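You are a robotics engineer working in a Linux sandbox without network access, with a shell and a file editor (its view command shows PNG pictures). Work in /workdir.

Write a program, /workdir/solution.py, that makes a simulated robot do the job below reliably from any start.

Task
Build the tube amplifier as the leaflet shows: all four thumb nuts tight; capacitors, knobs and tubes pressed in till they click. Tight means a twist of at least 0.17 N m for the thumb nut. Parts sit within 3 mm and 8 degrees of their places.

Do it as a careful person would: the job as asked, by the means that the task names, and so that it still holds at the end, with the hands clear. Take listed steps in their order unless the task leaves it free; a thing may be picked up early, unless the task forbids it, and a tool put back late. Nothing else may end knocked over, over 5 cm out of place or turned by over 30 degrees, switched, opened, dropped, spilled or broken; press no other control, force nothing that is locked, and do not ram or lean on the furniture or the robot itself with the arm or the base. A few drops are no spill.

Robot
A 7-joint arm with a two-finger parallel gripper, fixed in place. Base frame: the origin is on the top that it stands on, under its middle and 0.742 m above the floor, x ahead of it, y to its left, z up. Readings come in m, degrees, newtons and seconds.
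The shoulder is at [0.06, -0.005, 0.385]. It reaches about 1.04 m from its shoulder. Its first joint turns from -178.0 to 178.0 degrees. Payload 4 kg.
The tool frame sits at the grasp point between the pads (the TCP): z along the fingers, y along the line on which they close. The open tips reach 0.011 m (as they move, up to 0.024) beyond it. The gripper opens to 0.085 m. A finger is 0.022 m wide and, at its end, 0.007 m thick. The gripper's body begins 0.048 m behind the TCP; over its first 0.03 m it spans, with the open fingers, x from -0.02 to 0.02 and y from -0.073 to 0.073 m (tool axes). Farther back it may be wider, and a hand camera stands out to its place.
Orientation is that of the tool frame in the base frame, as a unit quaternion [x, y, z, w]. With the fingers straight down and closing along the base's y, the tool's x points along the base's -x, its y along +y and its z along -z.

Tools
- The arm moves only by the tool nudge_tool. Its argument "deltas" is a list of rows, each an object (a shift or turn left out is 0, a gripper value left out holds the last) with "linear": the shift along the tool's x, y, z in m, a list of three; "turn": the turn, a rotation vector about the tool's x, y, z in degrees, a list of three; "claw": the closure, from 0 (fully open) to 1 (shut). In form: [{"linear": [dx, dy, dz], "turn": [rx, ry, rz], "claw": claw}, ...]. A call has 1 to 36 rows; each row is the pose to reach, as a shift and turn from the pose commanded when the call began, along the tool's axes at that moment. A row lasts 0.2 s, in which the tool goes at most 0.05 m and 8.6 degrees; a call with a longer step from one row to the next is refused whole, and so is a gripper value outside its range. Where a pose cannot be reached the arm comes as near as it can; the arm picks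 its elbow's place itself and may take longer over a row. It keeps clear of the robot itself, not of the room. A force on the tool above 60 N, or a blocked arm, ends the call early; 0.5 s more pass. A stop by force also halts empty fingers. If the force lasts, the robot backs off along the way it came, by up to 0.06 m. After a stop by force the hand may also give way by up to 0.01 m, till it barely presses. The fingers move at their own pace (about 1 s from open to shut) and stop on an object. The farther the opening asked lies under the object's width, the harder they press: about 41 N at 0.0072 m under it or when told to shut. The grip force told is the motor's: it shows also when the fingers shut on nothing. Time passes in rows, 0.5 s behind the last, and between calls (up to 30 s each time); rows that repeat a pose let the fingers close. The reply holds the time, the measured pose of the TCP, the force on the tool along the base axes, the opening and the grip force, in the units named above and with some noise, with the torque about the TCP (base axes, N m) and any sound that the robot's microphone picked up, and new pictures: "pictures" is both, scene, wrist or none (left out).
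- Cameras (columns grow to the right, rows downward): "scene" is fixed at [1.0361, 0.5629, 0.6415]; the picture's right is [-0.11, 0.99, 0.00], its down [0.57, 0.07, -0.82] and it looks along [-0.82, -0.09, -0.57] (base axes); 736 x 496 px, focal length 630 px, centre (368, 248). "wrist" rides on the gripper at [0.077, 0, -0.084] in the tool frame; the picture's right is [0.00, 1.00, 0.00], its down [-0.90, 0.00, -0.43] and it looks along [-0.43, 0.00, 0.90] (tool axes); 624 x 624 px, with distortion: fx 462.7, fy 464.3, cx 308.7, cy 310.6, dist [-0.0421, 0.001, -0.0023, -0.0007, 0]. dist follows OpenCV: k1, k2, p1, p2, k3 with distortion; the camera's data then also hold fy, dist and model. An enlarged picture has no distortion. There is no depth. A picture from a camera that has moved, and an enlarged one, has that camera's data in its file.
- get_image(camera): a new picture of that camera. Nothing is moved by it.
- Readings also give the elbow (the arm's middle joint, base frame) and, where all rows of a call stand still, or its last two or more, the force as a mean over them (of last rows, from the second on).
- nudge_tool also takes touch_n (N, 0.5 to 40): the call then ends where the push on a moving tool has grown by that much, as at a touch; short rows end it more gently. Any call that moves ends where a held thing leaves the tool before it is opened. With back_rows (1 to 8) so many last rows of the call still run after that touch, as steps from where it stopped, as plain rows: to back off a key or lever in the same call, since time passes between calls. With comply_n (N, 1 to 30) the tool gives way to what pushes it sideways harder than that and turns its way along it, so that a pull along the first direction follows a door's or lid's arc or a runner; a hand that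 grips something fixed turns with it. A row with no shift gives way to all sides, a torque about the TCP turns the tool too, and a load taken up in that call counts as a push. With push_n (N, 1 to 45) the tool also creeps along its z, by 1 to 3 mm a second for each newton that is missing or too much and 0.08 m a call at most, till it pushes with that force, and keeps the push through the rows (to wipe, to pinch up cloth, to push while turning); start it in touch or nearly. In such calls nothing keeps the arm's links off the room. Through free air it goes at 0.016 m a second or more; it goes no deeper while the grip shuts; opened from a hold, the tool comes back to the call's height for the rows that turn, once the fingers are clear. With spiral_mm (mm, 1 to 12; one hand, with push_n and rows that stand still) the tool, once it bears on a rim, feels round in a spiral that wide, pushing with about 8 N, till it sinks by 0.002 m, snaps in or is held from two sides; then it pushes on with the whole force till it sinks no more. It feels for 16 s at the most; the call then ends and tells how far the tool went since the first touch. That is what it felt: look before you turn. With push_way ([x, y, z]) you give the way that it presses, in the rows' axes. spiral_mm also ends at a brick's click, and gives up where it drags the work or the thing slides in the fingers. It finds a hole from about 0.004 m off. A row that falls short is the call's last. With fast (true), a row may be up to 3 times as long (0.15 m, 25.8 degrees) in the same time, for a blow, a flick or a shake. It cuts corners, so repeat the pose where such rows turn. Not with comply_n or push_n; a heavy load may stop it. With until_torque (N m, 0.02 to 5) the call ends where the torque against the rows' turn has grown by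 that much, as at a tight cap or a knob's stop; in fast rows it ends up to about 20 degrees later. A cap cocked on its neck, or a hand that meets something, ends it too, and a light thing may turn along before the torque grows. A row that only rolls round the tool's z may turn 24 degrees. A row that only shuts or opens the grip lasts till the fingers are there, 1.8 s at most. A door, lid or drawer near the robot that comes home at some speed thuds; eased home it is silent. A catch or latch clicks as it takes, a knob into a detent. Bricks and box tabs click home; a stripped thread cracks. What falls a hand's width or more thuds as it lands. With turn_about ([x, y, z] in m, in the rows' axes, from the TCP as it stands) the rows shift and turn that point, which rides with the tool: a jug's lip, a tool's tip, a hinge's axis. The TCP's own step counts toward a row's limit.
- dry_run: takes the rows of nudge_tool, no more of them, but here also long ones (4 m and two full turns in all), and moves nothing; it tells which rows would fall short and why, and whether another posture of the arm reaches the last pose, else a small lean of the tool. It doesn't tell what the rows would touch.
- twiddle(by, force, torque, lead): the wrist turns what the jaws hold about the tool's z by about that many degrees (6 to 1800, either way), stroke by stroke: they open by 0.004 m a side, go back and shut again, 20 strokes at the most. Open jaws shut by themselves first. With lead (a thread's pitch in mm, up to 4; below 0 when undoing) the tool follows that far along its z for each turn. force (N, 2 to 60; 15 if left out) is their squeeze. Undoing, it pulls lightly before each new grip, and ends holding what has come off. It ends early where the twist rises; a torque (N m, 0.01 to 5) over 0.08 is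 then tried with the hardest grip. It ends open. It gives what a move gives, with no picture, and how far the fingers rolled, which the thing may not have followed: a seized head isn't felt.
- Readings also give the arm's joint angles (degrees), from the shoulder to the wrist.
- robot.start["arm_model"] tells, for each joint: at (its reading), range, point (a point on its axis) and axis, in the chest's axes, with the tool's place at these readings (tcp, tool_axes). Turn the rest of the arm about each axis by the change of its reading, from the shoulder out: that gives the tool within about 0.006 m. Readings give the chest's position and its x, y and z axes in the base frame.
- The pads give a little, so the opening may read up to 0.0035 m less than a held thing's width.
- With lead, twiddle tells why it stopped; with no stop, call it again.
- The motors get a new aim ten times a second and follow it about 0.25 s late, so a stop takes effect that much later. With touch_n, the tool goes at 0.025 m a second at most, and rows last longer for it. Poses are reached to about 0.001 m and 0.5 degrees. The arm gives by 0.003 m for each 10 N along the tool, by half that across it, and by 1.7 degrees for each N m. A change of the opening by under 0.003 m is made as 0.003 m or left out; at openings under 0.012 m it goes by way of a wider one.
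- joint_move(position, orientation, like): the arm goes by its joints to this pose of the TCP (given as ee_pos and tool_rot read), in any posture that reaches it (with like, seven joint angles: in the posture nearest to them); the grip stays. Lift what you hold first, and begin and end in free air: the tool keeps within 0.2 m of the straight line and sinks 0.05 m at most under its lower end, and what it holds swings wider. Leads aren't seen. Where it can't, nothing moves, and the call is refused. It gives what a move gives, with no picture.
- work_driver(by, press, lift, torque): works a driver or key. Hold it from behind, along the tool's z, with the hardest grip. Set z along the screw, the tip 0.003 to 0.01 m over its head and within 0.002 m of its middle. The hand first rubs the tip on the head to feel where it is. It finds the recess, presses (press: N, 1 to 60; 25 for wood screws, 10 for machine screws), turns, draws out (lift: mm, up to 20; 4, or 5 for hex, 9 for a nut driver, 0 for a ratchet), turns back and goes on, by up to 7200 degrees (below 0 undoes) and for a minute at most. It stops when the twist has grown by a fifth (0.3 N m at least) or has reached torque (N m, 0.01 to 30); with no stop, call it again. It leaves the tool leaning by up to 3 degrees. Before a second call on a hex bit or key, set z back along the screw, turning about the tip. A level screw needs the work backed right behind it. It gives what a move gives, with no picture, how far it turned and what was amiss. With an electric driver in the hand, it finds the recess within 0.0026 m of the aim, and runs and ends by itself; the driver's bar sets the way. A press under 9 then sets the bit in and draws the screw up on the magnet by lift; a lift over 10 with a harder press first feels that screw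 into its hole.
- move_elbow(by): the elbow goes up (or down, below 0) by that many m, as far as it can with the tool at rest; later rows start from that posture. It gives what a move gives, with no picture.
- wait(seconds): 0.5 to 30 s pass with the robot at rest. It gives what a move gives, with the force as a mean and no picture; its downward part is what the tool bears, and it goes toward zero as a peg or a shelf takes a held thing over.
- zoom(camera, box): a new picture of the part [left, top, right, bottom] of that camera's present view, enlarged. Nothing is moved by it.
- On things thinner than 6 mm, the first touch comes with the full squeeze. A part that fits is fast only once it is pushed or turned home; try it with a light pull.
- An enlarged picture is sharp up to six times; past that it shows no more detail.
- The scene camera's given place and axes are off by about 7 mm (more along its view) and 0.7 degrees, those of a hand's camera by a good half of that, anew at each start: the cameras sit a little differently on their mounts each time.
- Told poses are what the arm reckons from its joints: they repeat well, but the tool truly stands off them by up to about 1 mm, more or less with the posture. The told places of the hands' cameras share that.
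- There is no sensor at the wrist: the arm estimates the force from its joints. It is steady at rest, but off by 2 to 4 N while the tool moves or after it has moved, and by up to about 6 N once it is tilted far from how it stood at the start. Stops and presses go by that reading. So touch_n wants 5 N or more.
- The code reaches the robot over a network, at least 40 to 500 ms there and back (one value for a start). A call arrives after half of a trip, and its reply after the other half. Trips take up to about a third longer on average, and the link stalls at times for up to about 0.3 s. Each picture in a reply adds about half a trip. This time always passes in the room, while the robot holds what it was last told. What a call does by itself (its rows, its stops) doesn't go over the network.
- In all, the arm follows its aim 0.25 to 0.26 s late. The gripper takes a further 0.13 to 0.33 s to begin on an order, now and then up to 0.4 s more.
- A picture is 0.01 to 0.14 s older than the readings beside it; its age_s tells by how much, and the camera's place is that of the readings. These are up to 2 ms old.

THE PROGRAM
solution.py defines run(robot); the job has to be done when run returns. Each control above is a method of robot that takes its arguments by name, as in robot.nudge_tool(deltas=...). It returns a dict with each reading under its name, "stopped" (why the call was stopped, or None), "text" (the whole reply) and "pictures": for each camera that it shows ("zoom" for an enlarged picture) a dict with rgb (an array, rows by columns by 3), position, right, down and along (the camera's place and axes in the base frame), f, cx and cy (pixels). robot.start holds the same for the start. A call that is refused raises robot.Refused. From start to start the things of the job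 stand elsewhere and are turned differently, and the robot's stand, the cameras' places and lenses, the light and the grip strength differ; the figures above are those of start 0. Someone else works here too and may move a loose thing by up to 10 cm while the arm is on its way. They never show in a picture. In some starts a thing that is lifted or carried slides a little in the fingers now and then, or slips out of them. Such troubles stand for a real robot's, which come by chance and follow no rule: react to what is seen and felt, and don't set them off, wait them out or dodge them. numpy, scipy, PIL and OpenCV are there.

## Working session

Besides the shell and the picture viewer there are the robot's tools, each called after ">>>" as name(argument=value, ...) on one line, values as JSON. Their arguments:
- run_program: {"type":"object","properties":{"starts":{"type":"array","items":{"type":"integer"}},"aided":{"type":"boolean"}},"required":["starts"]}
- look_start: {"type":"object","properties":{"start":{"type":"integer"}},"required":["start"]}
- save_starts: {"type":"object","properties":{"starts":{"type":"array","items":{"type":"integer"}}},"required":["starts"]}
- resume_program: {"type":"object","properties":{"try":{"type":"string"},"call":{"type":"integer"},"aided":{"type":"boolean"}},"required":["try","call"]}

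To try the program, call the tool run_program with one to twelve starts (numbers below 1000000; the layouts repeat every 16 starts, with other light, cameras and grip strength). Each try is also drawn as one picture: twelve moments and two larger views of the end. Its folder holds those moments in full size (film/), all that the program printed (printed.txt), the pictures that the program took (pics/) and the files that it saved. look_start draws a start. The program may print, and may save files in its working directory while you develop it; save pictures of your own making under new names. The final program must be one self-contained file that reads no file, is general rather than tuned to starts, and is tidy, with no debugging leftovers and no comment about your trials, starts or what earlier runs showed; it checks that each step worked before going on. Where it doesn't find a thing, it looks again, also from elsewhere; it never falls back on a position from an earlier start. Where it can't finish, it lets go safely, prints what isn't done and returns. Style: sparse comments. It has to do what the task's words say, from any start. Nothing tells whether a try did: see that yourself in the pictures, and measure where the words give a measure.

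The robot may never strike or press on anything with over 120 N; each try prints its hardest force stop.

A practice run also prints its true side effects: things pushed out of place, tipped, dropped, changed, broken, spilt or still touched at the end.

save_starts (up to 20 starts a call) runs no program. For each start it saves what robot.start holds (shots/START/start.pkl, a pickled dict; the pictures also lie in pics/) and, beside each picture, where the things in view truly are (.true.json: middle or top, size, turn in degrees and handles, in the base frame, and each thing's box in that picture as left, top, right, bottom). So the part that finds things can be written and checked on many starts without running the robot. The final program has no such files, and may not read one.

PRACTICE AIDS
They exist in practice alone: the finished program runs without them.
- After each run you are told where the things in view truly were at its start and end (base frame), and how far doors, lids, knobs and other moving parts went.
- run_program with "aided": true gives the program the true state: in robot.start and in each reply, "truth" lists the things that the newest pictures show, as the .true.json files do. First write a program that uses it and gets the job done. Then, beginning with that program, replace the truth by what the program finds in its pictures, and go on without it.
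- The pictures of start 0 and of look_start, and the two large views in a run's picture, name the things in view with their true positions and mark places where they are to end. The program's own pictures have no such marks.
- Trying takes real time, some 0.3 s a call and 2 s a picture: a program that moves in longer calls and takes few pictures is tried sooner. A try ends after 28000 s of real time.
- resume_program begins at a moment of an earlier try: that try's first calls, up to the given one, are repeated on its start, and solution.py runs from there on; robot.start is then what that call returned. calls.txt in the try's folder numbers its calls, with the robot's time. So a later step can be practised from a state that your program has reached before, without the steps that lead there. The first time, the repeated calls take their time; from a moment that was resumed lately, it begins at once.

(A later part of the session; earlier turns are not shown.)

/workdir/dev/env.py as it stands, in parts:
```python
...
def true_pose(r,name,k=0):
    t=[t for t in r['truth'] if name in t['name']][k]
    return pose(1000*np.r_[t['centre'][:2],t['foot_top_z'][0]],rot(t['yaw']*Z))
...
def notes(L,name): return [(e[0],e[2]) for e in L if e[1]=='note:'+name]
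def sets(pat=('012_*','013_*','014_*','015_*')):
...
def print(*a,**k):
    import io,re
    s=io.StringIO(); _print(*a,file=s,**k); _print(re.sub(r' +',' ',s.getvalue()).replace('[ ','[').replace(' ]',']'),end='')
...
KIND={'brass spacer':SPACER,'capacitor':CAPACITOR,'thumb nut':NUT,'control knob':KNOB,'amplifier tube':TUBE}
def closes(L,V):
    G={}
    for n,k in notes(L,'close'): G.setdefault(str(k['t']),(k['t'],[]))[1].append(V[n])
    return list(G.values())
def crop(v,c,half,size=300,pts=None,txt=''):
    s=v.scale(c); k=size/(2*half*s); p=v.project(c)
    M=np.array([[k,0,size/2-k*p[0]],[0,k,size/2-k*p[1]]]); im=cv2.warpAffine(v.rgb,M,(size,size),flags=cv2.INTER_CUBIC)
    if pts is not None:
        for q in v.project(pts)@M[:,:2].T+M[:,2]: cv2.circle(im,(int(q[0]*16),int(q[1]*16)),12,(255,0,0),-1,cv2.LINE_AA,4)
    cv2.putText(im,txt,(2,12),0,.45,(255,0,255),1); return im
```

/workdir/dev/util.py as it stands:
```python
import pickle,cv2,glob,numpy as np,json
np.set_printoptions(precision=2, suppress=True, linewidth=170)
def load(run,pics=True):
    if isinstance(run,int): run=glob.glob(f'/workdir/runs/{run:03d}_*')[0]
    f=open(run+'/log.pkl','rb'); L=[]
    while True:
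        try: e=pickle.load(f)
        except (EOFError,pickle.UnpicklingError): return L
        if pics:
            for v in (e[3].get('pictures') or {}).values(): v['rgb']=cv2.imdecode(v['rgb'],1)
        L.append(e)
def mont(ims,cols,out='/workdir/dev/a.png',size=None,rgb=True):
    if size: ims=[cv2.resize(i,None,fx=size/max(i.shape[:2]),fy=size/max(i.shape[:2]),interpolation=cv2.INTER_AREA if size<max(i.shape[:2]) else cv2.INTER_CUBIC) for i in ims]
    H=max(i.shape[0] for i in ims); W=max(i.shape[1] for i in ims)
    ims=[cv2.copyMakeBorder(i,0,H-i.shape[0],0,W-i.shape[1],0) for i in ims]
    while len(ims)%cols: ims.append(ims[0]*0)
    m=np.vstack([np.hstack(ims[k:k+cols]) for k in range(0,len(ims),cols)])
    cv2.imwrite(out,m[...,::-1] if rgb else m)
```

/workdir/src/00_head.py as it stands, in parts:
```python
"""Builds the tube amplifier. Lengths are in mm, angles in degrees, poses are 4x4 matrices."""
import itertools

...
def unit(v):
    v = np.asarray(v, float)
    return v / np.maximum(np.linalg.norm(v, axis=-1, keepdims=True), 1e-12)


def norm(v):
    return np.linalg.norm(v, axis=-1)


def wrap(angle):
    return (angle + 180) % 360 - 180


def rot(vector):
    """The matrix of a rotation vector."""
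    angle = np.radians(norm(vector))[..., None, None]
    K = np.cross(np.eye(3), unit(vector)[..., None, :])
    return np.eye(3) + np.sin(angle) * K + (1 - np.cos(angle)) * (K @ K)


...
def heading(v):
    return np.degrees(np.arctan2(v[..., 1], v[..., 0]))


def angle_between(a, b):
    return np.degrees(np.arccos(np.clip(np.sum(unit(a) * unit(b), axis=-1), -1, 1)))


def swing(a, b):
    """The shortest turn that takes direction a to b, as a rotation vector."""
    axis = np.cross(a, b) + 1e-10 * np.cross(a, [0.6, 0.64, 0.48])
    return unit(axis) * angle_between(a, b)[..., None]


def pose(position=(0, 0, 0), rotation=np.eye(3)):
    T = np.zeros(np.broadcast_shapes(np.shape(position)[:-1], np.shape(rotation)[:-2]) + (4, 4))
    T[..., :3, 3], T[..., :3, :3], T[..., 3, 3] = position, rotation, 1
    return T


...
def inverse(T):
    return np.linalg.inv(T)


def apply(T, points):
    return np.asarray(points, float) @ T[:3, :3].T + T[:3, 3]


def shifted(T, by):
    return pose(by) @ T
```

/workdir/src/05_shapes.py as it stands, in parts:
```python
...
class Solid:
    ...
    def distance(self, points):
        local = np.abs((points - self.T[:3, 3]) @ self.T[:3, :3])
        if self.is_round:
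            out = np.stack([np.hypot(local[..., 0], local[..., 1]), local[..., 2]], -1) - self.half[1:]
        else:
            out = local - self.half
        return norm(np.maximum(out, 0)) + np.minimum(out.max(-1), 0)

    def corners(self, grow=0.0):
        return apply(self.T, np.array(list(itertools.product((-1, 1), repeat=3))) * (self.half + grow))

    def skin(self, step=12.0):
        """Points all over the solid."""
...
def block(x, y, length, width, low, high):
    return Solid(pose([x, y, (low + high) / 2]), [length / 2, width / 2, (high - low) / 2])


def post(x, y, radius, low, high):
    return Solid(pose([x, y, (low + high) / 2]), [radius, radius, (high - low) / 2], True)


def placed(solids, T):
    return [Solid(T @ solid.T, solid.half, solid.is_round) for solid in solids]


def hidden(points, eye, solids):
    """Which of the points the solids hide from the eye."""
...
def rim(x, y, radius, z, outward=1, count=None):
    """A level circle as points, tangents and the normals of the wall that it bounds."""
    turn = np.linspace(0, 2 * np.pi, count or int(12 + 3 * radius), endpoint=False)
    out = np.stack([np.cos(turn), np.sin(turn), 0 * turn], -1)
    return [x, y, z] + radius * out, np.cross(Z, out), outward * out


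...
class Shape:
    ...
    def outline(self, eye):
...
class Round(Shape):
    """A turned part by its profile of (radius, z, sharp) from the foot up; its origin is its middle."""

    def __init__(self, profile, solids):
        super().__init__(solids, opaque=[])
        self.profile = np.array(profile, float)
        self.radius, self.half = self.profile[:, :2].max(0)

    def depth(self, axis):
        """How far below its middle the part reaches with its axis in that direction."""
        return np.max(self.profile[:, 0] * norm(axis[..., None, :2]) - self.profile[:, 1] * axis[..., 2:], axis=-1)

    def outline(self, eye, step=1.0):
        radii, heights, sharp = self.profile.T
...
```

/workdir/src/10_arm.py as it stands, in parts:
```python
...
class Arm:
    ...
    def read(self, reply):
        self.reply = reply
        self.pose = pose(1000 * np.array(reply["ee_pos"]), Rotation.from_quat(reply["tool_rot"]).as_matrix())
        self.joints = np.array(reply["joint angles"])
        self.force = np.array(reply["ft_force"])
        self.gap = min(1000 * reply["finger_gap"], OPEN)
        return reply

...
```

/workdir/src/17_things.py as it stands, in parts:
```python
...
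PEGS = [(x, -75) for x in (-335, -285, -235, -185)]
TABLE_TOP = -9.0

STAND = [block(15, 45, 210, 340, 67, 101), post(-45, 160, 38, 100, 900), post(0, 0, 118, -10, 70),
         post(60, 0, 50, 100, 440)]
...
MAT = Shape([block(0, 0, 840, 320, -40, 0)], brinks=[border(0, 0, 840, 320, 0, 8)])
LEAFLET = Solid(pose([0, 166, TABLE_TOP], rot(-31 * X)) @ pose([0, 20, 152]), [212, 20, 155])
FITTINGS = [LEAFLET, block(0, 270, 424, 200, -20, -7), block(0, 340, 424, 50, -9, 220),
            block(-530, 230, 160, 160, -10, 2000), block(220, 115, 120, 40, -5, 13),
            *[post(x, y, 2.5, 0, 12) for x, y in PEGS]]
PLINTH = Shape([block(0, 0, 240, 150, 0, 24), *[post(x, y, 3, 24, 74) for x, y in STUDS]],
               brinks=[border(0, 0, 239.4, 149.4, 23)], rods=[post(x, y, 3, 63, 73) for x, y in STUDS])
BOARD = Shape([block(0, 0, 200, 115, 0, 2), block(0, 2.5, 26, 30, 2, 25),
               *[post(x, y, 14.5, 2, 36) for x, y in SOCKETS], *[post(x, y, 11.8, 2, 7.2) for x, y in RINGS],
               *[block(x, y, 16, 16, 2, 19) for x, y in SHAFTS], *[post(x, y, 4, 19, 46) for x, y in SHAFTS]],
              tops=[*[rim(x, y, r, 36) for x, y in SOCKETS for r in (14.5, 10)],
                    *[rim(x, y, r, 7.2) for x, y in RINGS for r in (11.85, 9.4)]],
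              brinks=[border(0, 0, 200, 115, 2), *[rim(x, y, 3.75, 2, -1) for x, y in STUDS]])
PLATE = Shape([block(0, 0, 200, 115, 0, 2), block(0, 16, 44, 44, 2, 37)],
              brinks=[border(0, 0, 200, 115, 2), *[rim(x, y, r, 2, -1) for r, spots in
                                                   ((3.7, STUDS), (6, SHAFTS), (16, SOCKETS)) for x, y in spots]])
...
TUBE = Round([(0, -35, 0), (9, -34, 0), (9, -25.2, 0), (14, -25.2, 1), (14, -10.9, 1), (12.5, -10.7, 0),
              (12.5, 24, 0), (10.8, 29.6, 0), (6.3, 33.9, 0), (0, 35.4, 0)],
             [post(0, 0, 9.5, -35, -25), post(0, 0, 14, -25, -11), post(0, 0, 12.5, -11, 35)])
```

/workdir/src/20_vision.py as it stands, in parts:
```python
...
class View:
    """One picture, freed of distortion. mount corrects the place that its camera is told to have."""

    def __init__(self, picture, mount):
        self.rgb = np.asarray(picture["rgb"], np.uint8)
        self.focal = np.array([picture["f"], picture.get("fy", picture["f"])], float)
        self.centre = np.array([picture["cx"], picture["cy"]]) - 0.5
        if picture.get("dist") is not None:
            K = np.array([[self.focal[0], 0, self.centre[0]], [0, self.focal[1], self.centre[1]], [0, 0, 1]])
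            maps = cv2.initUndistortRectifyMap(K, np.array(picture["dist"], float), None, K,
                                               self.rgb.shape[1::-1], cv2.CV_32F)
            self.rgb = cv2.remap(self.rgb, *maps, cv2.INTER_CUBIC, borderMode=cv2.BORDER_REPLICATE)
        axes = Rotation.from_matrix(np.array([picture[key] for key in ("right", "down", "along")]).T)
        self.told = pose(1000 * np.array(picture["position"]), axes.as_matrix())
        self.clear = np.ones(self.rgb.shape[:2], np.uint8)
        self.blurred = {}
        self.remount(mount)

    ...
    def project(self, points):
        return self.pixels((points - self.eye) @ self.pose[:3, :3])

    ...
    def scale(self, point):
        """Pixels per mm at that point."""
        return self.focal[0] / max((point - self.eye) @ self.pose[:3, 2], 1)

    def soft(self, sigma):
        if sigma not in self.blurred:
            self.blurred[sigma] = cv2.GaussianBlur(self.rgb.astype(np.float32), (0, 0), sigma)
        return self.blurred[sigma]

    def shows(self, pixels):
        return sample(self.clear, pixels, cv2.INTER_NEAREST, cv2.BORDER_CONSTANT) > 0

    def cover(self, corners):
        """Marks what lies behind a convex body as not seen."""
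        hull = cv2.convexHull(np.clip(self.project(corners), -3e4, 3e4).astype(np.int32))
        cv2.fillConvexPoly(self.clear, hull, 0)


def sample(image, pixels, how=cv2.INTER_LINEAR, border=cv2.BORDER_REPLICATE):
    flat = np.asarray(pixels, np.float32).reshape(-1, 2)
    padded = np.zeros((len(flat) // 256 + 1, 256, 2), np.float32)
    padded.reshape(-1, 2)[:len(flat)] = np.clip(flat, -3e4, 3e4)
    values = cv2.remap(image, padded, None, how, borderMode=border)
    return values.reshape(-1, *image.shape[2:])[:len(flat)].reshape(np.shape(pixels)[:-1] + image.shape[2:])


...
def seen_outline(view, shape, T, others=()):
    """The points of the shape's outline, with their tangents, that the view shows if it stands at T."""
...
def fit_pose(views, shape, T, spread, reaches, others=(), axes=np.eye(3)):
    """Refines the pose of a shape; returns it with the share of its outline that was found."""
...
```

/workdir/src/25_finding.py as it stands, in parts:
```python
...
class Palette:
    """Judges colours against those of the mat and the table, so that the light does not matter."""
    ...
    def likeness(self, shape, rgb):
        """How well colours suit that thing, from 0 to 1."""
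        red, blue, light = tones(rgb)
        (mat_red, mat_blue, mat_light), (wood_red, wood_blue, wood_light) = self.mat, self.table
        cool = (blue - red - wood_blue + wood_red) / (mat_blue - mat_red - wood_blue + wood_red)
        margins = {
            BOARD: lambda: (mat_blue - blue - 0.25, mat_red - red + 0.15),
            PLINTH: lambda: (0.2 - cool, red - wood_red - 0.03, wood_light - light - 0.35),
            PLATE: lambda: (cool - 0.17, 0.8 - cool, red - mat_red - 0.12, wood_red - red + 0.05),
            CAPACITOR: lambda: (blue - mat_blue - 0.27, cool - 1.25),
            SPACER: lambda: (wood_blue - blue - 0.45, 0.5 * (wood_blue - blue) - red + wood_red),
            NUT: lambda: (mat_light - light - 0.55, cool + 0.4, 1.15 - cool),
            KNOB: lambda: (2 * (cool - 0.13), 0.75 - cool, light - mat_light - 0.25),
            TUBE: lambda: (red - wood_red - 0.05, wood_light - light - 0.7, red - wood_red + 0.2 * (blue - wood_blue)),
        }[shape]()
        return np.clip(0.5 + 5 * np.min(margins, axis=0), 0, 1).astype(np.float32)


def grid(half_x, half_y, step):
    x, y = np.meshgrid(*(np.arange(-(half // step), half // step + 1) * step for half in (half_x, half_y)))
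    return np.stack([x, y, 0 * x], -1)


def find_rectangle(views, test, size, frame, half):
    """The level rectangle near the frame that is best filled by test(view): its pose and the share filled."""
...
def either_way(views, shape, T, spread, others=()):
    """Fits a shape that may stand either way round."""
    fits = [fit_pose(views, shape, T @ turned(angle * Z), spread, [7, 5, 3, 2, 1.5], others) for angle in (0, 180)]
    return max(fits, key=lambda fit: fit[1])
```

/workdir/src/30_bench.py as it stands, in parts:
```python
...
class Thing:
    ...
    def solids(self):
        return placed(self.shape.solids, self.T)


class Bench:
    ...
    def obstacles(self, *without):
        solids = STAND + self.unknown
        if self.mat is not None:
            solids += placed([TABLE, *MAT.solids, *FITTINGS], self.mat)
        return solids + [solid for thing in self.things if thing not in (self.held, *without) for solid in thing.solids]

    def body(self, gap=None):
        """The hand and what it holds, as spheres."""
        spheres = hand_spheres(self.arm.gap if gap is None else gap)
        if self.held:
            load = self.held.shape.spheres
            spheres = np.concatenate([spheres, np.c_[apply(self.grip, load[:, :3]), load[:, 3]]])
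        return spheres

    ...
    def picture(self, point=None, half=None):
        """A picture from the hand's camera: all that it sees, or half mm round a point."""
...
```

View /workdir/dev/a.png

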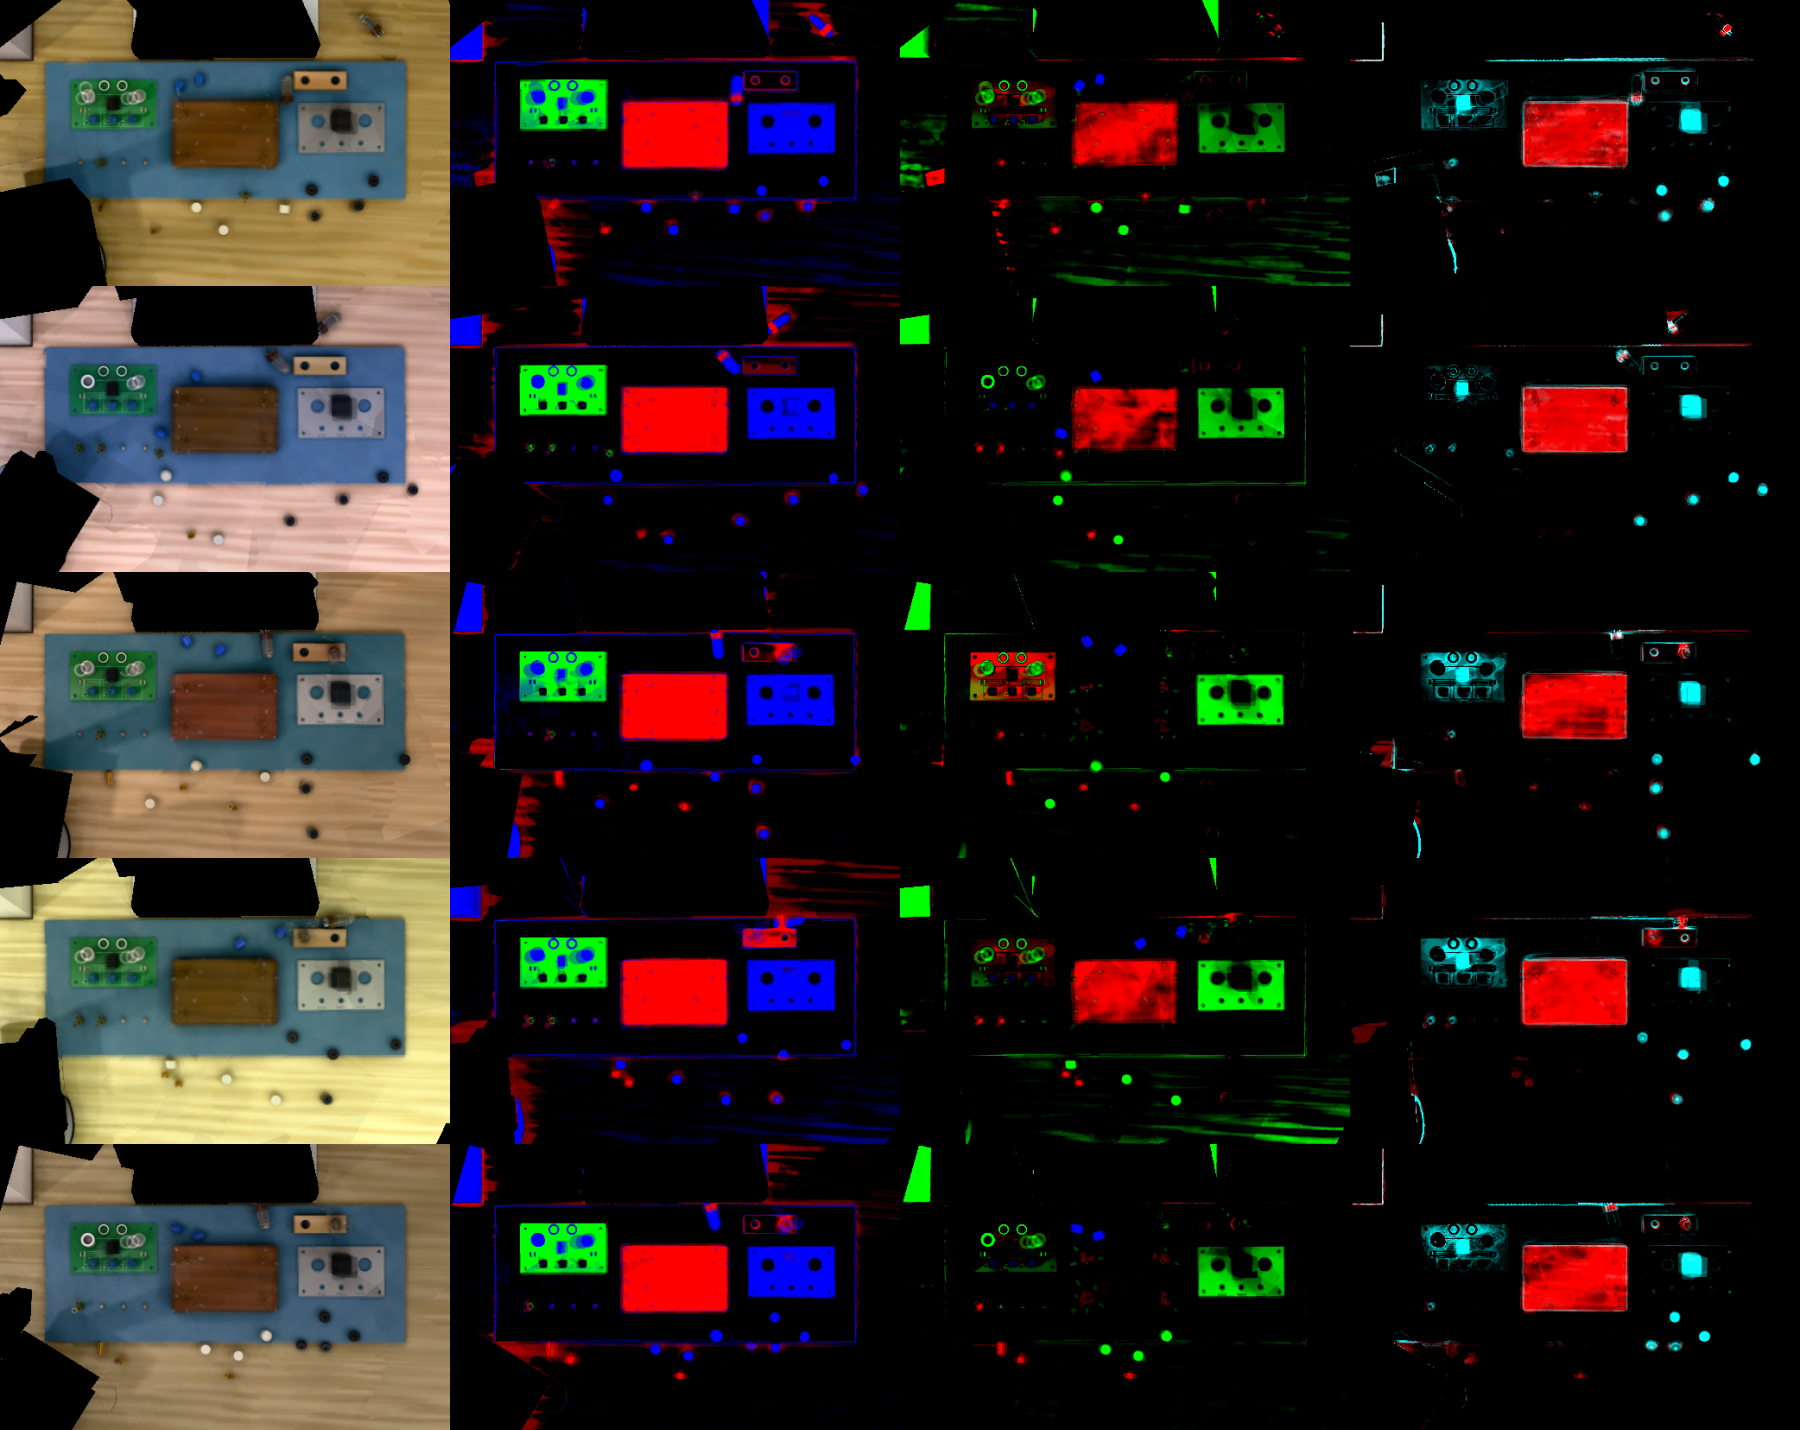

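```bash
cd /workdir; cat > src/27_parts.py <<'E'
class Patch:
    """A square of a view round a point, with its edges' directions as doubled angles."""

    def __init__(self, view, point, half, density):
        self.view, self.half = view, half
        self.pitch, self.middle = view.scale(point) / density, view.project(point)
        pixels = self.middle + self.pitch * grid(half, half, 1)[..., :2]
        self.rgb = sample(view.soft(max(round(self.pitch) / 2, 0.7)), pixels)
        logs = np.log(self.rgb + 12)
        field = np.sum((cv2.Scharr(logs, -1, 1, 0) + 1j * cv2.Scharr(logs, -1, 0, 1)) ** 2, axis=-1) / 32 ** 2
        field /= np.abs(field) + 0.5 * ndimage.maximum_filter(np.abs(field), 5) + 0.025 ** 2
        self.field = (1.5 * field * ndimage.minimum_filter(view.shows(pixels), 3)).astype(np.complex64)

    def cells(self, points):
        return (self.view.project(points) - self.middle) / self.pitch + self.half

    def trace(self, T, points, tangents):
        """The cells of an outline, and the factors that make matching edges count as 1."""
        start, end = self.cells(apply(T, points)), self.cells(apply(T, points + 0.1 * tangents))
        return start, (-(unit(end - start) @ [1, -1j]) ** 2).astype(np.complex64)


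def likely_axes(shape):
    tilts, step = ((0, 62, 77, 92, 107), 7) if shape is TUBE else ((0, 17, 30, 42, 58, 74, 90), 12)
    return np.array([rot(side * Z) @ rot(tilt * Y) @ Z for tilt in tilts
                     for side in np.linspace(0, 360, int(360 / step * np.sin(np.radians(tilt))) + 1, endpoint=False)])


def guess_poses(views, palette, shape, point, radius, levels):
    """Poses on one of the levels, with the part's core near the point, that suit the views; the best first."""
    density = 0.75 if shape is TUBE else 1.0
    axes = likely_axes(shape)
    spots = grid(radius, radius, 1 / density).reshape(-1, 3)
    spots = spots[norm(spots) <= radius] + point * [1, 1, 0] + np.multiply.outer(levels, Z)[:, None]
    offsets = shape.depth(axes)[:, None] * Z - shape.core * axes * [1, 1, 0]
    scores = np.zeros((len(axes), *spots.shape[:2]))
    margin = int(1.2 * density * np.hypot(shape.radius, shape.half - shape.core)) + 2
    half = int(density * (radius + 20))
    for view in views:
        patch = Patch(view, point, half + margin, density)
        windows = np.lib.stride_tricks.sliding_window_view(patch.field, (2 * half + 1,) * 2)
        colour = cv2.GaussianBlur(palette.likeness(shape, patch.rgb), (0, 0), 3)[margin:-margin, margin:-margin]
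        for score, axis, offset in zip(scores, axes, offsets):
            T = pose(spots.mean((0, 1)) + offset, rot(swing(Z, axis)))
            cells, factors = patch.trace(T, *shape.outline(apply(inverse(T), view.eye), 2 / density))
            column, row = np.clip(cells - patch.cells(apply(T, shape.core * Z)) + margin + 0.5, 0, 2 * margin).astype(int).T
            match = np.tensordot(factors, windows[row, column], 1).real / len(cells) + 0.2 * colour
            score += sample(match, patch.cells(spots + offset + shape.core * axis) - margin, border=cv2.BORDER_CONSTANT)
    scores = scores.reshape(len(axes), -1)
    order = np.argsort(-scores.max(1))
    return pose(spots.reshape(-1, 3)[scores.argmax(1)] + offsets, rot(swing(Z, axes)))[order]


def agreement(views, palette, shape, T, others=()):
    """How well edges and colour bear out a part at T, from 0 to about 1."""
    edges, colours = [], []
    for view in views:
        patch = Patch(view, T[:3, 3], int(4 * max(shape.half, shape.radius)), min(view.scale(T[:3, 3]), 2))
        cells, factors = patch.trace(T, *seen_outline(view, shape, T, others))
        edges += list((factors * (sample(np.dstack([patch.field.real, patch.field.imag]), cells) @ [1, 1j])).real)
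        inside = np.concatenate([rim(0, 0, 0.8 * shape.radius, shape.core + z)[0] for z in (-3, 3)])
        colours.append(palette.likeness(shape, sample(patch.rgb, patch.cells(apply(T, inside)))).mean())
    agreement.last = np.sum(edges) / (len(edges) + 10), np.mean(colours)  #D
    return np.sum(edges) / (len(edges) + 10) * min(0.3 + (4 if shape is TUBE else 2) * np.mean(colours), 1)


def match_part(views, palette, shape, point, radius, levels, others=()):
    """The best pose of a part near the point, after how well it agrees with the views."""
    tried, found = [], []
    for T in guess_poses(views, palette, shape, point, radius, levels)[:30]:
        slants = [angle_between(T[:3, 2], axis) for axis in tried]
        if len(tried) < 4 and all(20 < slant < (181 if shape is TUBE else 160) for slant in slants) or T[2, 2] == 1:
            tried.append(T[:3, 2])
            upright = T[2, 2] == 1
            for reaches in ([2, 1.5], [1, 0.8]):
                T, _ = fit_pose(views, shape, T, [2, 2, 1, *[0 if upright else 5] * 3], reaches, others)
            found.append((agreement(views, palette, shape, T, others) + 0.03 * upright, T))
    return max(found, key=lambda one: one[0])


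E
python3 - <<'E'
s=open('/workdir/src/05_shapes.py').read()
s=s.replace('''    """A turned part by its profile of (radius, z, sharp) from the foot up; its origin is its middle."""

    def __init__(self, profile, solids):
        super().__init__(solids, opaque=[])
        self.profile = np.array(profile, float)''','''    """A turned part by its profile of (radius, z, sharp) from the foot up. Its colour shows best at z = core."""

    def __init__(self, profile, solids, core=0.0):
        super().__init__(solids, opaque=[])
        self.profile, self.core = np.array(profile, float), core''')
open('/workdir/src/05_shapes.py','w').write(s)
s=open('/workdir/src/17_things.py').read()
s=s.replace("post(0, 0, 12.5, -11, 35)])","post(0, 0, 12.5, -11, 35)], core=-18)")
s=s.replace("block(220, 115, 120, 40, -5, 13),","HOLDER,").replace("FITTINGS =","HOLDER = block(220, 115, 120, 40, -5, 13)\nFITTINGS =")
open('/workdir/src/17_things.py','w').write(s)
s=open('/workdir/src/30_bench.py').read()
s=s.replace('''    def body(self''','''    def ground(self, points):
        """The height of the highest flat top under each point."""
        slabs = placed([*MAT.solids, HOLDER], self.mat) + [
            thing.solids[0] for thing in self.things if thing is not self.held and not isinstance(thing.shape, Round)]
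        heights = np.full(np.shape(points)[:-1], self.mat[2, 3] + TABLE_TOP)
        for slab in slabs:
            over = slab.distance(points * [1, 1, 0] + slab.T[2, 3] * Z) < 0
            heights = np.where(over, np.maximum(heights, slab.T[2, 3] + slab.half[2]), heights)
        return heights

    def levels(self, point, radius):
        return np.unique(self.ground(point + grid(radius, radius, 8)).round(2))

    def body(self''')
open('/workdir/src/30_bench.py','w').write(s)
E
cat > src/37_spot.py <<'E'
def blobs(bench, views, shape):
    """Points where the views show a patch of a part's colour and size, the clearest first."""
    points = apply(bench.mat, grid(590, 385, 2) - 48 * Y)
    points[..., 2] = bench.ground(points) + min(shape.half, 12)
    votes, count = np.zeros((2, *points.shape[:2]), np.float32)
    screens = STAND[:3] + placed([LEAFLET], bench.mat) + [
        solid for thing in bench.things if thing is not bench.held for solid in thing.solids
        if solid.half[0] < 50 and (thing.shape is shape or not isinstance(thing.shape, Round))]
    for view in views:
        view = view.without(screens)
        pixels = view.project(points)
        votes += sample(bench.palette.likeness(shape, view.soft(1)), pixels) * view.shows(pixels)
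        count += view.shows(pixels)
    share = votes / np.maximum(count, 1)
    share -= cv2.morphologyEx(cv2.dilate(share, np.ones((3, 3))), cv2.MORPH_OPEN, np.ones((19, 19)))
    strength = cv2.GaussianBlur(np.maximum(share, 0), (0, 0), 2.2)
    peaks = (strength == ndimage.maximum_filter(strength, 7)) & (strength > 0.15)
    blobs.last = np.sort(strength[peaks])[::-1]  #D
    return points[peaks][np.argsort(-strength[peaks])]


def match_near(bench, views, shape, point, radius, without=()):
    others = [solid for solid in bench.obstacles(*without) if solid.distance(point) < 250]
    showing = [view for view in views if view.shows(view.project(point + grid(8, 8, 8))).all()
               and not hidden(point[None] + 8 * Z, view.eye, others)[0]]
    if not showing:
        return 0.0, None
    showing.sort(key=lambda view: norm(view.eye - point))
    levels = bench.levels(point, radius + shape.half + 10)
    if shape is TUBE and placed([HOLDER], bench.mat)[0].distance(point) < 20:
        levels = np.r_[levels, bench.mat[2, 3] + 3]
    return match_part(showing[:3], bench.palette, shape, point, radius, levels, others)


E
python3 - <<'E'
s=open('/workdir/src/20_vision.py').read()
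i=s.index('        if picture.get("dist")'); j=s.index('        axes = Rotation')
s=s[:i]+s[j:]
s=s.replace('One picture, freed of distortion. mount','One picture. mount')
s=s.replace('''        cv2.fillConvexPoly(self.clear, hull, 0)
''','''        cv2.fillConvexPoly(self.clear, hull, 0)

    def without(self, solids):
        view = copy.copy(self)
        view.clear = self.clear.copy()
        for solid in solids:
            view.cover(solid.skin(solid.half[0] / 2) if solid.is_round else solid.corners())
        return view
''')
s=s.replace('''        hull = cv2.convexHull(np.clip(self.project(corners), -3e4, 3e4).astype(np.int32))
        cv2.fillConvexPoly(self.clear, hull, 0)
''','''        if np.any((corners - self.eye) @ self.pose[:3, 2] > 0):
            hull = cv2.convexHull(np.clip(self.project(corners), -3e4, 3e4).astype(np.int32))
            cv2.fillConvexPoly(self.clear, hull, 0)
''')
open('/workdir/src/20_vision.py','w').write(s)
s=open('/workdir/src/00_head.py').read().replace('import itertools','import copy\nimport itertools')
open('/workdir/src/00_head.py','w').write(s)
E
cat > dev/t.py <<'E'
from env import *
import time
class B(Bench):
    def __init__(s): s.things=[]; s.held=None; s.unknown=[]
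for s,L,c,V in sets():
    if s not in sys.argv[1:]: continue
    b=B(); M=b.mat=c['M'].copy(); M[2,3]=c['board'][2,3]; S=[V[n] for n,_ in notes(L,'survey')]
    b.palette=Palette(S,M); tr=L[0][3]['truth']
    for sh,size,z,name in ((PLINTH,(240,150),24,'plinth'),(BOARD,(200,115),2,'circuit'),(PLATE,(200,115),2,'plate')):
        S2=[v.without(placed([LEAFLET],M)) for v in S]
        T,sh0=find_rectangle(S2,lambda v:b.palette.likeness(sh,v.soft(1.5)),size,shifted(M,z*Z),560)
        T,share=either_way(S,sh,shifted(T,-z*Z),[6,6,0,0,0,3]); Tt=true_pose(L[0][3],name)
        print(s,name,round(sh0,2),round(share,2),(T-Tt)[:3,3],round(wrap(heading(T[:3,0])-heading(Tt[:3,0])),1),end='; ')
        b.things.append(Thing(sh,T))
    print()
    for name,sh in KIND.items():
        t0=time.time(); P=blobs(b,S,sh); o=''
        tp=np.array([1000*np.array(t['centre']) for t in tr if t['name']==name])
        for p,st in zip(P[:7],blobs.last):
            sc,T=match_near(b,S,sh,p,12)
            if T is None: o+=' none'; continue
            d=norm(tp-T[:3,3]).min()
            o+=f" {st*100:.0f}/{sc*100:.0f}"+(f"*{d:.0f}" if d<15 else '')
        print('  ',name[-6:],len(P),o,round(time.time()-t0))
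E
python3 dev/t.py 23 11 35 38 42 > /tmp/a & python3 dev/t.py 44 45 46 47 49 >/tmp/b; wait; cat /tmp/a /tmp/b
```

```text
23 plinth 0.96 0.61 [-0.03 0.12 0.04] 0.2; 23 circuit 0.8 0.91 [0.83 -0.31 0.04] 0.2; 23 plate 0.93 0.71 [-0.45 -0.52 0.04] 0.1; 
 spacer 51 98/44 95/59 94/35 93/41 87/55*1 78/37 77/62 8
 acitor 2 95/58*0 94/53*1 4
 mb nut 71 98/77*2 97/67*1 97/72*2 97/57*2 65/43 55/36 55/32 10
 l knob 99 99/33 97/67*1 none 96/69*2 94/53 none 72/39 9
 r tube 27 89/40*1 83/49*1 77/31 68/24 59/30 42/28 38/23 28
11 plinth 0.95 0.94 [-0.68 1.11 -0.93] -0.4; 11 circuit 0.82 0.95 [-1.05 0.5 -0.93] -0.4; 11 plate 0.92 0.71 [-0.29 0.91 -0.93] -0.3; 
 spacer 29 95/33 95/69 81/44 79/69*2 71/65 64/82*2 62/73*2 17
 acitor 2 96/51*1 96/51*5 4
 mb nut 40 97/77*2 97/75*2 96/75*1 95/79*2 66/36 62/35 39/52 14
 l knob 62 95/75*1 93/66 92/66 none 73/21 67/27 none 12
 r tube 17 91/37 89/33 80/30 79/47*2 77/29 74/53*2 47/27 20
35 plinth 0.99 0.78 [-2.52 -0.34 -0.34] 0.3; 35 circuit 0.73 0.78 [-0.85 -0.15 -0.34] 0.2; 35 plate 0.93 0.71 [-2.06 -0.3 -0.34] 0.5; 
 spacer 26 97/40 97/45 94/24 90/42 90/28 89/34 85/51*1 8
 acitor 2 97/67*2 85/59*1 2
 mb nut 41 98/61*2 96/71*3 91/77*2 80/53 79/69*2 76/38 75/36 10
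 l knob 47 none 95/70 95/69 90/69*3 89/15 77/28 77/18 11
 r tube 35 99/30 97/29 82/48*2 75/33*6 71/16 68/23 66/18 28
38 plinth 0.97 0.69 [-0.39 -0.42 -0.05] 0.7; 38 circuit 0.78 0.63 [-0.47 -0.47 -0.05] 0.5; 38 plate 0.93 0.5 [-1.38 0.94 -0.05] 0.7; 
 spacer 40 97/31 95/40 78/38 76/64*1 75/62*0 74/49 71/40 14
 acitor 2 97/59*2 97/57*2 3
 mb nut 46 97/71*2 94/68*3 86/23 85/24 85/26 80/46 76/34 15
 l knob 112 94/60 91/52*1 91/24 89/68 86/23 85/27 79/28 11
 r tube 24 86/42*2 86/41*2 75/27 65/27 57/28 56/24 43/24 27
42 plinth 0.97 0.85 [0.21 0.32 0.1] -0.3; 42 circuit 0.79 0.96 [0.12 0.13 0.1] -0.3; 42 plate 0.93 0.74 [-0.29 0.02 0.1] -0.3; 
 spacer 12 86/37*1 79/73*0 73/70*1 63/78*1 36/32 none none 13
 acitor 2 96/57*1 94/56*1 4
 mb nut 51 98/76*0 97/77*0 89/69*0 77/34 67/49 66/21 66/42 13
 l knob 30 none 98/77 96/76 96/75*1 none 68/19 65/22 11
 r tube 26 95/25 86/37 85/39*1 72/40 72/29 48/18 47/13 27
44 plinth 0.95 0.53 [-1.86 -0.97 4.12] -1.0; 44 circuit 0.79 0.66 [1.04 -3.03 4.12] -0.7; 44 plate 0.93 0.37 [-0.9 -2.57 4.12] 0.3; 
 spacer 18 79/51*4 56/76*5 56/60*5 56/58*5 55/15 51/10 47/10 14
 acitor 2 97/50*8 97/51*6 4
 mb nut 58 97/61*4 97/58*6 97/59*6 96/57*6 84/31 83/23 75/30 16
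 l knob 20 none 93/56 93/50*5 88/48 none 70/13 60/16 13
 r tube 27 98/29 95/30 89/26 82/36*4 82/35*4 79/37*4 78/35 28
45 plinth 0.96 0.85 [0.23 0.97 0.17] 0.1; 45 circuit 0.8 0.89 [-0.2 0.44 0.17] 0.0; 45 plate 0.93 0.61 [0.44 0.47 0.17] -0.1; 
 spacer 25 none 76/35 74/65*0 73/62*1 61/42 57/42 57/33 10
 acitor 2 93/58*1 92/59*1 3
 mb nut 80 95/77*1 85/79*1 83/75*1 78/25 76/46 63/41 58/21 16
 l knob 82 none none 97/75 97/72*1 95/77 88/21 69/25 9
 r tube 23 97/35 94/37 92/23 88/31 86/48*1 85/52*2 33/19 21
46 plinth 0.95 0.81 [0.82 0.43 0.12] -179.9; 46 circuit 0.8 0.96 [0.66 0.42 0.12] 0.1; 46 plate 0.93 0.74 [0.42 0.29 0.12] 0.4; 
 spacer 11 79/71*1 75/74*1 64/76*1 61/78*2 37/44 33/43 none 9
 acitor 2 97/73*1 44/56*1 4
 mb nut 61 97/77*1 95/71*1 93/78*1 85/72*0 82/49 75/27 67/35 14
 l knob 30 none none 96/75*1 96/77 94/74 65/21 41/30 11
 r tube 32 94/25 82/22 75/22 68/19 68/29 65/61 65/32 27
47 plinth 0.92 0.63 [-0.38 -1.47 -0.21] -0.1; 47 circuit 0.81 0.84 [-0.37 -0.38 -0.21] 0.4; 47 plate 0.92 0.56 [-0.54 -1.36 -0.21] 0.5; 
 spacer 20 63/32 59/76*1 58/58*1 56/72*1 56/74*1 49/26 40/27 16
 acitor 2 96/56*2 95/53*2 5
 mb nut 61 98/72*2 89/69*1 87/32 84/57 83/70*0 79/63*1 75/43 17
 l knob 67 none 96/69 96/72*1 94/68 77/31 none 68/14 12
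 r tube 27 96/35 92/27 77/47*1 66/24 65/30 54/33 39/31 21
49 plinth 0.96 0.86 [-1.19 0.32 0.48] 0.5; 49 circuit 0.81 0.95 [-0.65 0.32 0.48] 0.4; 49 plate 0.92 0.98 [-0.55 0.32 0.48] 0.4; 
 spacer 28 75/49 73/75*1 72/69*1 61/35 55/81*1 54/84*1 51/39 12
 acitor 2 95/57*2 94/60*1 3
 mb nut 63 98/72*1 97/76*1 97/76*1 69/25 62/44 60/30 55/70*1 15
 l knob 50 none 97/73 95/76*2 94/78 71/24 71/21 63/15 13
 r tube 45 91/29 86/15 79/50*2 70/18 68/36 67/37 66/24 12
```

```bash
cd /workdir; python3 - <<'E'
s=open('/workdir/src/37_spot.py').read()
i=s.index('def match_near')
s='''def blobs(bench, views, shape, atop=False):
    """Points where the views show a patch of a part's colour, the clearest first; atop includes the big parts."""
    points = apply(bench.mat, grid(570, 365, 2) - 48 * Y)
    points[..., 2] = bench.ground(points) + min(shape.half, 12)
    votes, count = np.zeros((2, *points.shape[:2]), np.float32)
    screens = STAND[:3] + placed([LEAFLET, PILLAR], bench.mat) + [
        solid for thing in bench.things if thing is not bench.held for solid in thing.solids
        if solid.half[0] < 50 or not atop]
    for view in views:
        view = view.without(screens)
        pixels = view.project(points)
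        votes += sample(bench.palette.likeness(shape, view.soft(1)), pixels) * view.shows(pixels)
        count += view.shows(pixels)
    share = votes / np.maximum(count, 1)
    share -= cv2.morphologyEx(share, cv2.MORPH_OPEN, np.ones((17, 17)))
    strength = cv2.GaussianBlur(cv2.morphologyEx(share, cv2.MORPH_OPEN, np.ones((3, 3))), (0, 0), 2.5)
    peaks = (strength == ndimage.maximum_filter(strength, 7)) & (strength > 0.1)
    blobs.last = np.sort(strength[peaks])[::-1]  #D
    found = list(points[peaks][np.argsort(-strength[peaks])])
    return [apply(bench.mat, [x, y, 20]) for x, y in HOLES if shape is TUBE] + found


'''+s[i:]
open('/workdir/src/37_spot.py','w').write(s)
s=open('/workdir/src/17_things.py').read()
s=s.replace("block(-530, 230, 160, 160, -10, 2000),","PILLAR,").replace("FITTINGS =","PILLAR = block(-530, 230, 160, 160, -10, 2000)\nFITTINGS =").replace("TABLE_TOP =","HOLES = [(185, 115), (255, 115)]\nTABLE_TOP =")
open('/workdir/src/17_things.py','w').write(s)
s=open('/workdir/src/20_vision.py').read()
s=s.replace('''        if np.any((corners - self.eye) @ self.pose[:3, 2] > 0):
''','''        corners = corners[(corners - self.eye) @ self.pose[:3, 2] > 0]
        if len(corners):
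''').replace("view.cover(solid.skin(solid.half[0] / 2) if solid.is_round else solid.corners())\n","view.cover(solid.skin(solid.half[0] / 2))\n        view.clear = cv2.erode(view.clear, np.ones((5, 5)))\n")
open('/workdir/src/20_vision.py','w').write(s)
E
sed -i 's/if d<15 else ..)/if d<15 else (str(apply(inverse(M),T[:3,3])[:2].astype(int)) if sc>.3 and sh is not KNOB else ""))/; /print(s,name,round(sh0/d; s/^    print()/    print(s)/' dev/t.py
python3 dev/t.py 23 11 35 38 42 > /tmp/a & python3 dev/t.py 44 45 46 47 49 >/tmp/b; wait; cat /tmp/a /tmp/b
```

```text
23
 spacer 15 97/44[-430 -99] 88/42[-446 -109] 80/55*1 67/62[-162 -232] 49/39[-292 -193] 48/12 45/64*1 10
 acitor 2 91/57*0 90/53*1 5
 mb nut 16 96/77*2 94/67*1 94/72*2 93/57*2 46/32[-436 -112] 44/17 41/36[-284 -76] 11
 l knob 63 99/24 94/67*1 92/69*2 90/53 70/39 60/15 49/29 13
 r tube 12 81/26 75/22 25/40*1 24/49*1 21/29 20/18 15/23 22
11
 spacer 5 69/69*2 50/82*2 49/73*2 47/76*2 17/23 9
 acitor 2 93/51*1 91/51*5 5
 mb nut 10 93/77*2 93/75*2 93/75*1 92/79*2 44/30 37/37[217 207] 21/35[-151 -86] 15
 l knob 27 91/75*1 88/66 87/66 none 36/38 34/30 33/23 10
 r tube 8 68/12 65/10 42/46*2 17/53*2 16/26 13/13 24
35
 spacer 6 79/51*1 52/69*2 46/66*2 42/77*2 34/42[-435 -147] 18/20 10
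 acitor 2 94/67*2 71/58*1 5
 mb nut 11 95/61*2 91/71*3 86/77*2 72/69*2 62/23 44/15 38/18 14
 l knob 11 91/70 91/69 none 85/69*3 26/24 none 14/21 11
 r tube 19 72/15 66/51*3 44/48*2 44/33*6 39/43[-437 -100] 35/42[-430 -102] 25/42[-433 -121] 19
38
 spacer 7 68/38[244 163] 65/64*1 65/62*0 52/67*1 45/66*1 16/28 14/33[178 115] 19
 acitor 2 93/57*2 93/60*2 4
 mb nut 15 94/71*2 89/68*3 65/74*2 62/73*2 26/29 22/22 21/33[265 140] 17
 l knob 62 90/60 87/52*1 84/68 81/37 78/27 75/31 73/28 10
 r tube 18 80/50*2 80/27 44/41*2 44/41*2 33/30*14 27/34*14 24/32[-492 -118] 24
42
 spacer 4 80/37*1 65/73*0 54/70*1 50/78*1 12
 acitor 2 92/57*1 90/56*1 5
 mb nut 12 95/76*0 93/77*0 83/69*0 53/70*1 29/24 19/26 17/21 15
 l knob 6 95/77 93/76 93/75*1 none 21/21 15/18 5
 r tube 11 79/23 41/51*2 35/39*1 29/18 28/55*1 25/16 23/30 8
44
 spacer 8 70/51*4 45/60*5 42/58*5 38/76*5 21/23 18/12 15/15 14
 acitor 2 94/50*8 94/51*6 4
 mb nut 16 94/59*4 94/59*6 93/58*6 92/57*6 75/33[145 141] 68/23 35/44[-336 -75] 17
 l knob 6 89/56 88/50*5 83/48 61/27 37/29 none 8
 r tube 5 76/15 71/22 12/37*4 10
45
 spacer 10 92/33[-434 -88] 87/48[-466 -128] 83/37[-434 -88] 79/46[-425 -138] 64/65*0 55/62*1 48/34[299 285] 9
 acitor 2 88/58*1 86/59*1 3
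 mb nut 14 91/77*1 81/25 79/79*1 77/74*1 62/46[292 278] 45/72*2 40/35[-336 -73] 13
 l knob 38 94/75 94/72*1 91/77 none 29/20 27/17 26/15 10
 r tube 8 79/26 78/15 22/52*2 18/48*1 17/26 13/27 18
46
 spacer 6 71/71*1 64/74*1 54/76*1 48/78*2 15/49[185 109] 10/24 13
 acitor 2 95/73*1 31/56*1 2
 mb nut 12 94/77*1 90/71*1 88/78*1 78/72*0 58/27 57/34[-412 -132] 54/49[-353 -157] 14
 l knob 8 none 93/77 93/75*1 90/74 32/30 none none 10
 r tube 8 53/12 45/14 41/27 35/49*0 31/49*1 10/34[-330 -165] 19
47
 spacer 5 47/76*1 43/58*1 43/74*1 41/72*1 36/35[-362 -234] 11
 acitor 2 92/56*2 91/53*2 4
 mb nut 11 95/72*2 86/69*1 80/32[72 114] 76/70*0 70/63*1 47/22 33/30[-334 -76] 18
 l knob 32 92/69 92/72*1 91/68 none 75/31 none 59/33 9
 r tube 10 69/20 49/56*1 23/47*1 20/33[-331 -235] 18/36*11 16/39*10 15/48*1 28
49
 spacer 5 67/49[-522 -98] 59/75*1 56/69*1 39/81*1 35/84*1 10
 acitor 2 90/57*2 89/60*1 4
 mb nut 9 95/72*1 93/76*1 93/76*1 47/28 47/70*1 43/18 31/37[-335 -74] 13
 l knob 5 none 93/73 91/76*2 90/78 47/34 8
 r tube 20 71/14 65/60*1 64/50*2 27/36[-502 -81] 26/37[-502 -81] 23/60*1 23/41[-421 -72] 20
```

```bash
cd /workdir; python3 - <<'E'
s=open('/workdir/src/25_finding.py').read()
s=s.replace("TUBE: lambda: (red - wood_red - 0.05, wood_light - light - 0.7, red - wood_red + 0.2 * (blue - wood_blue)),",
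"TUBE: lambda: (red - wood_red + 0.08, wood_light - light - 0.7, red - wood_red + 0.2 * (blue - wood_blue) + 0.05),")
open('/workdir/src/25_finding.py','w').write(s)
s=open('/workdir/src/37_spot.py').read()
s=s.replace('''        votes += sample(bench.palette.likeness(shape, view.soft(1)), pixels) * view.shows(pixels)
''','''        looks = [bench.palette.likeness(like, view.soft(1)) for like in ((TUBE, PLATE) if shape is TUBE else (shape,))]
        votes += sample(np.max(looks, axis=0), pixels) * view.shows(pixels)
''')
s=s.replace('''    share -= cv2.morphologyEx(share, cv2.MORPH_OPEN, np.ones((17, 17)))
    strength = cv2.GaussianBlur(cv2.morphologyEx(share, cv2.MORPH_OPEN, np.ones((3, 3))), (0, 0), 2.5)
''','''    narrow, wide = (np.ones((2 * int(shape.radius * k) + 1,) * 2) for k in (0.25, 1))
    share = cv2.morphologyEx(cv2.morphologyEx(share, cv2.MORPH_TOPHAT, wide), cv2.MORPH_OPEN, narrow)
    strength = cv2.GaussianBlur(share, (0, 0), (shape.radius + shape.half) / 8)
''')
open('/workdir/src/37_spot.py','w').write(s)
E
sed -i 's/match_near(b,S,sh,p,12)/match_near(b,S,sh,p,12-sh.core)/; s/for name,sh in KIND.items():/for name,sh in list(KIND.items())[-1:]:/; s/P\[:7\]/P[:6]/' dev/t.py
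python3 - <<'E'
s=open('/workdir/dev/t.py').read()
s=s.replace("    print(s)\n","""    print(s,end='')
    for sh,n in ((NUT,4),(KNOB,3)):
        for sc,T in sorted([match_near(b,S,sh,p,12) for p in blobs(b,S,sh)[:n+2]],key=lambda x:-x[0])[:n]: b.things.append(Thing(sh,T))
""")
open('/workdir/dev/t.py','w').write(s)
E
cat > dev/t2.py <<'E'
from env import *
class B(Bench):
    def __init__(s): s.things=[]; s.held=None; s.unknown=[]
R={}
for s,L,c,V in sets():
    b=B(); M=b.mat=c['M'].copy(); M[2,3]=c['board'][2,3]; S=[V[n] for n,_ in notes(L,'survey')]
    b.palette=Palette(S,M)
    for t,views in closes(L,V):
        p=1000*np.array(t['centre'])
        for name,sh in KIND.items():
            if name!=t['name'] and s not in('23','11','38'): continue
            sc,T=match_near(b,views,sh,p,12-sh.core); R.setdefault((name,t['name']),[]).append(sc)
            if name==t['name']:
                tl=angle_between(T[:3,2],Z)
                if s!='44' and norm(T[:3,3]-p)>2.5 or min(abs(tl-t['tilt']),abs(180-tl-t['tilt']))>3: print(s,name,t['tilt'],round(tl),T[:3,3]-p,round(sc,2),len(views))
for a in KIND: print(a,'true',np.percentile(R[a,a],[0,10,50]),'false',[round(max(R[a,b]),2) for b in KIND if b!=a])
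E
python3 dev/t.py 23 11 35 38 42 44 45 46 47 49 > /tmp/a & python3 dev/t2.py >/tmp/b; wait; cat /tmp/a /tmp/b
```

```text
23 r tube 13 86/27 74/26 none 18/49*1 17/40*1 13/9 20
11 r tube 4 67/16 63/14 9
35 r tube 7 66/18 37/51*3 33/48*2 30/51*3 none 17
38 r tube 10 73/50*2 67/27 38/41*2 24/50*2 18/43[-485 -93] 16/7 19
42 r tube 6 70/25 35/51*2 29/39*1 none 12
44 r tube 4 71/18 65/19 9
45 r tube 6 71/29 68/18 50/48*1 19/52*2 17
46 r tube 5 70/19 66/21*9 53/49*0 13
47 r tube 7 68/25 53/56*1 46/47*1 23/57*1 none 20
49 r tube 6 68/18 63/60*1 57/50*2 53/37[-502 -81] 17
35 amplifier tube 0 0 [-0.76 1.25 -2.36] 0.56 2
38 amplifier tube 0 0 [-2.43 2.88 -3.67] 0.43 2
44 capacitor 90 93 [1.8 -1.98 3.03] 0.5 3
47 amplifier tube 0 0 [2.29 -3.08 -3.36] 0.51 2
brass spacer true [0.53 0.67 0.79] false [np.float64(0.11), np.float64(0.22), np.float64(0.07), np.float64(0.18)]
capacitor true [0.5 0.57 0.7] false [np.float64(0.14), np.float64(0.12), np.float64(0.14), np.float64(0.12)]
thumb nut true [0.49 0.56 0.64] false [np.float64(0.47), np.float64(0.12), np.float64(0.14), np.float64(0.13)]
control knob true [0.48 0.59 0.66] false [np.float64(0.1), np.float64(0.13), np.float64(0.15), np.float64(0.12)]
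amplifier tube true [0.32 0.4 0.49] false [np.float64(0.16), np.float64(0.14), np.float64(0.22), np.float64(0.17)]
```

```bash
cd /workdir; sed -i 's/^    share = votes \/ np.maximum(count, 1)$/    share = votes \/ np.maximum(count, 1)\n    blobs.map = np.dstack([share, share, count == 0])  #D/' src/37_spot.py
cat > dev/t2.py <<'E'
from env import *
class B(Bench):
    def __init__(s): s.things=[]; s.held=None; s.unknown=[]
ims=[]
for s,L,c,V in sets(('013_start11','013_start44','013_start47')):
    b=B(); M=b.mat=c['M'].copy(); M[2,3]=c['board'][2,3]; S=[V[n] for n,_ in notes(L,'survey')]
    b.palette=Palette(S,M); blobs(b,S,TUBE); ims.append(cv2.resize((blobs.map[::-1][20:180,300:460]*255).astype(np.uint8),(300,300)))
    for t,views in closes(L,V):
        if 'tube' in t['name']:
            p=1000*np.array(t['centre']); sc,T=match_near(b,views,TUBE,p,30)
            for v in views[:2]: ims.append(crop(v,p,45,300,apply(T,seen_outline(v,TUBE,T)[0])))
mont(ims,5)
E
python3 dev/t2.py
```

```text
(no output)
```

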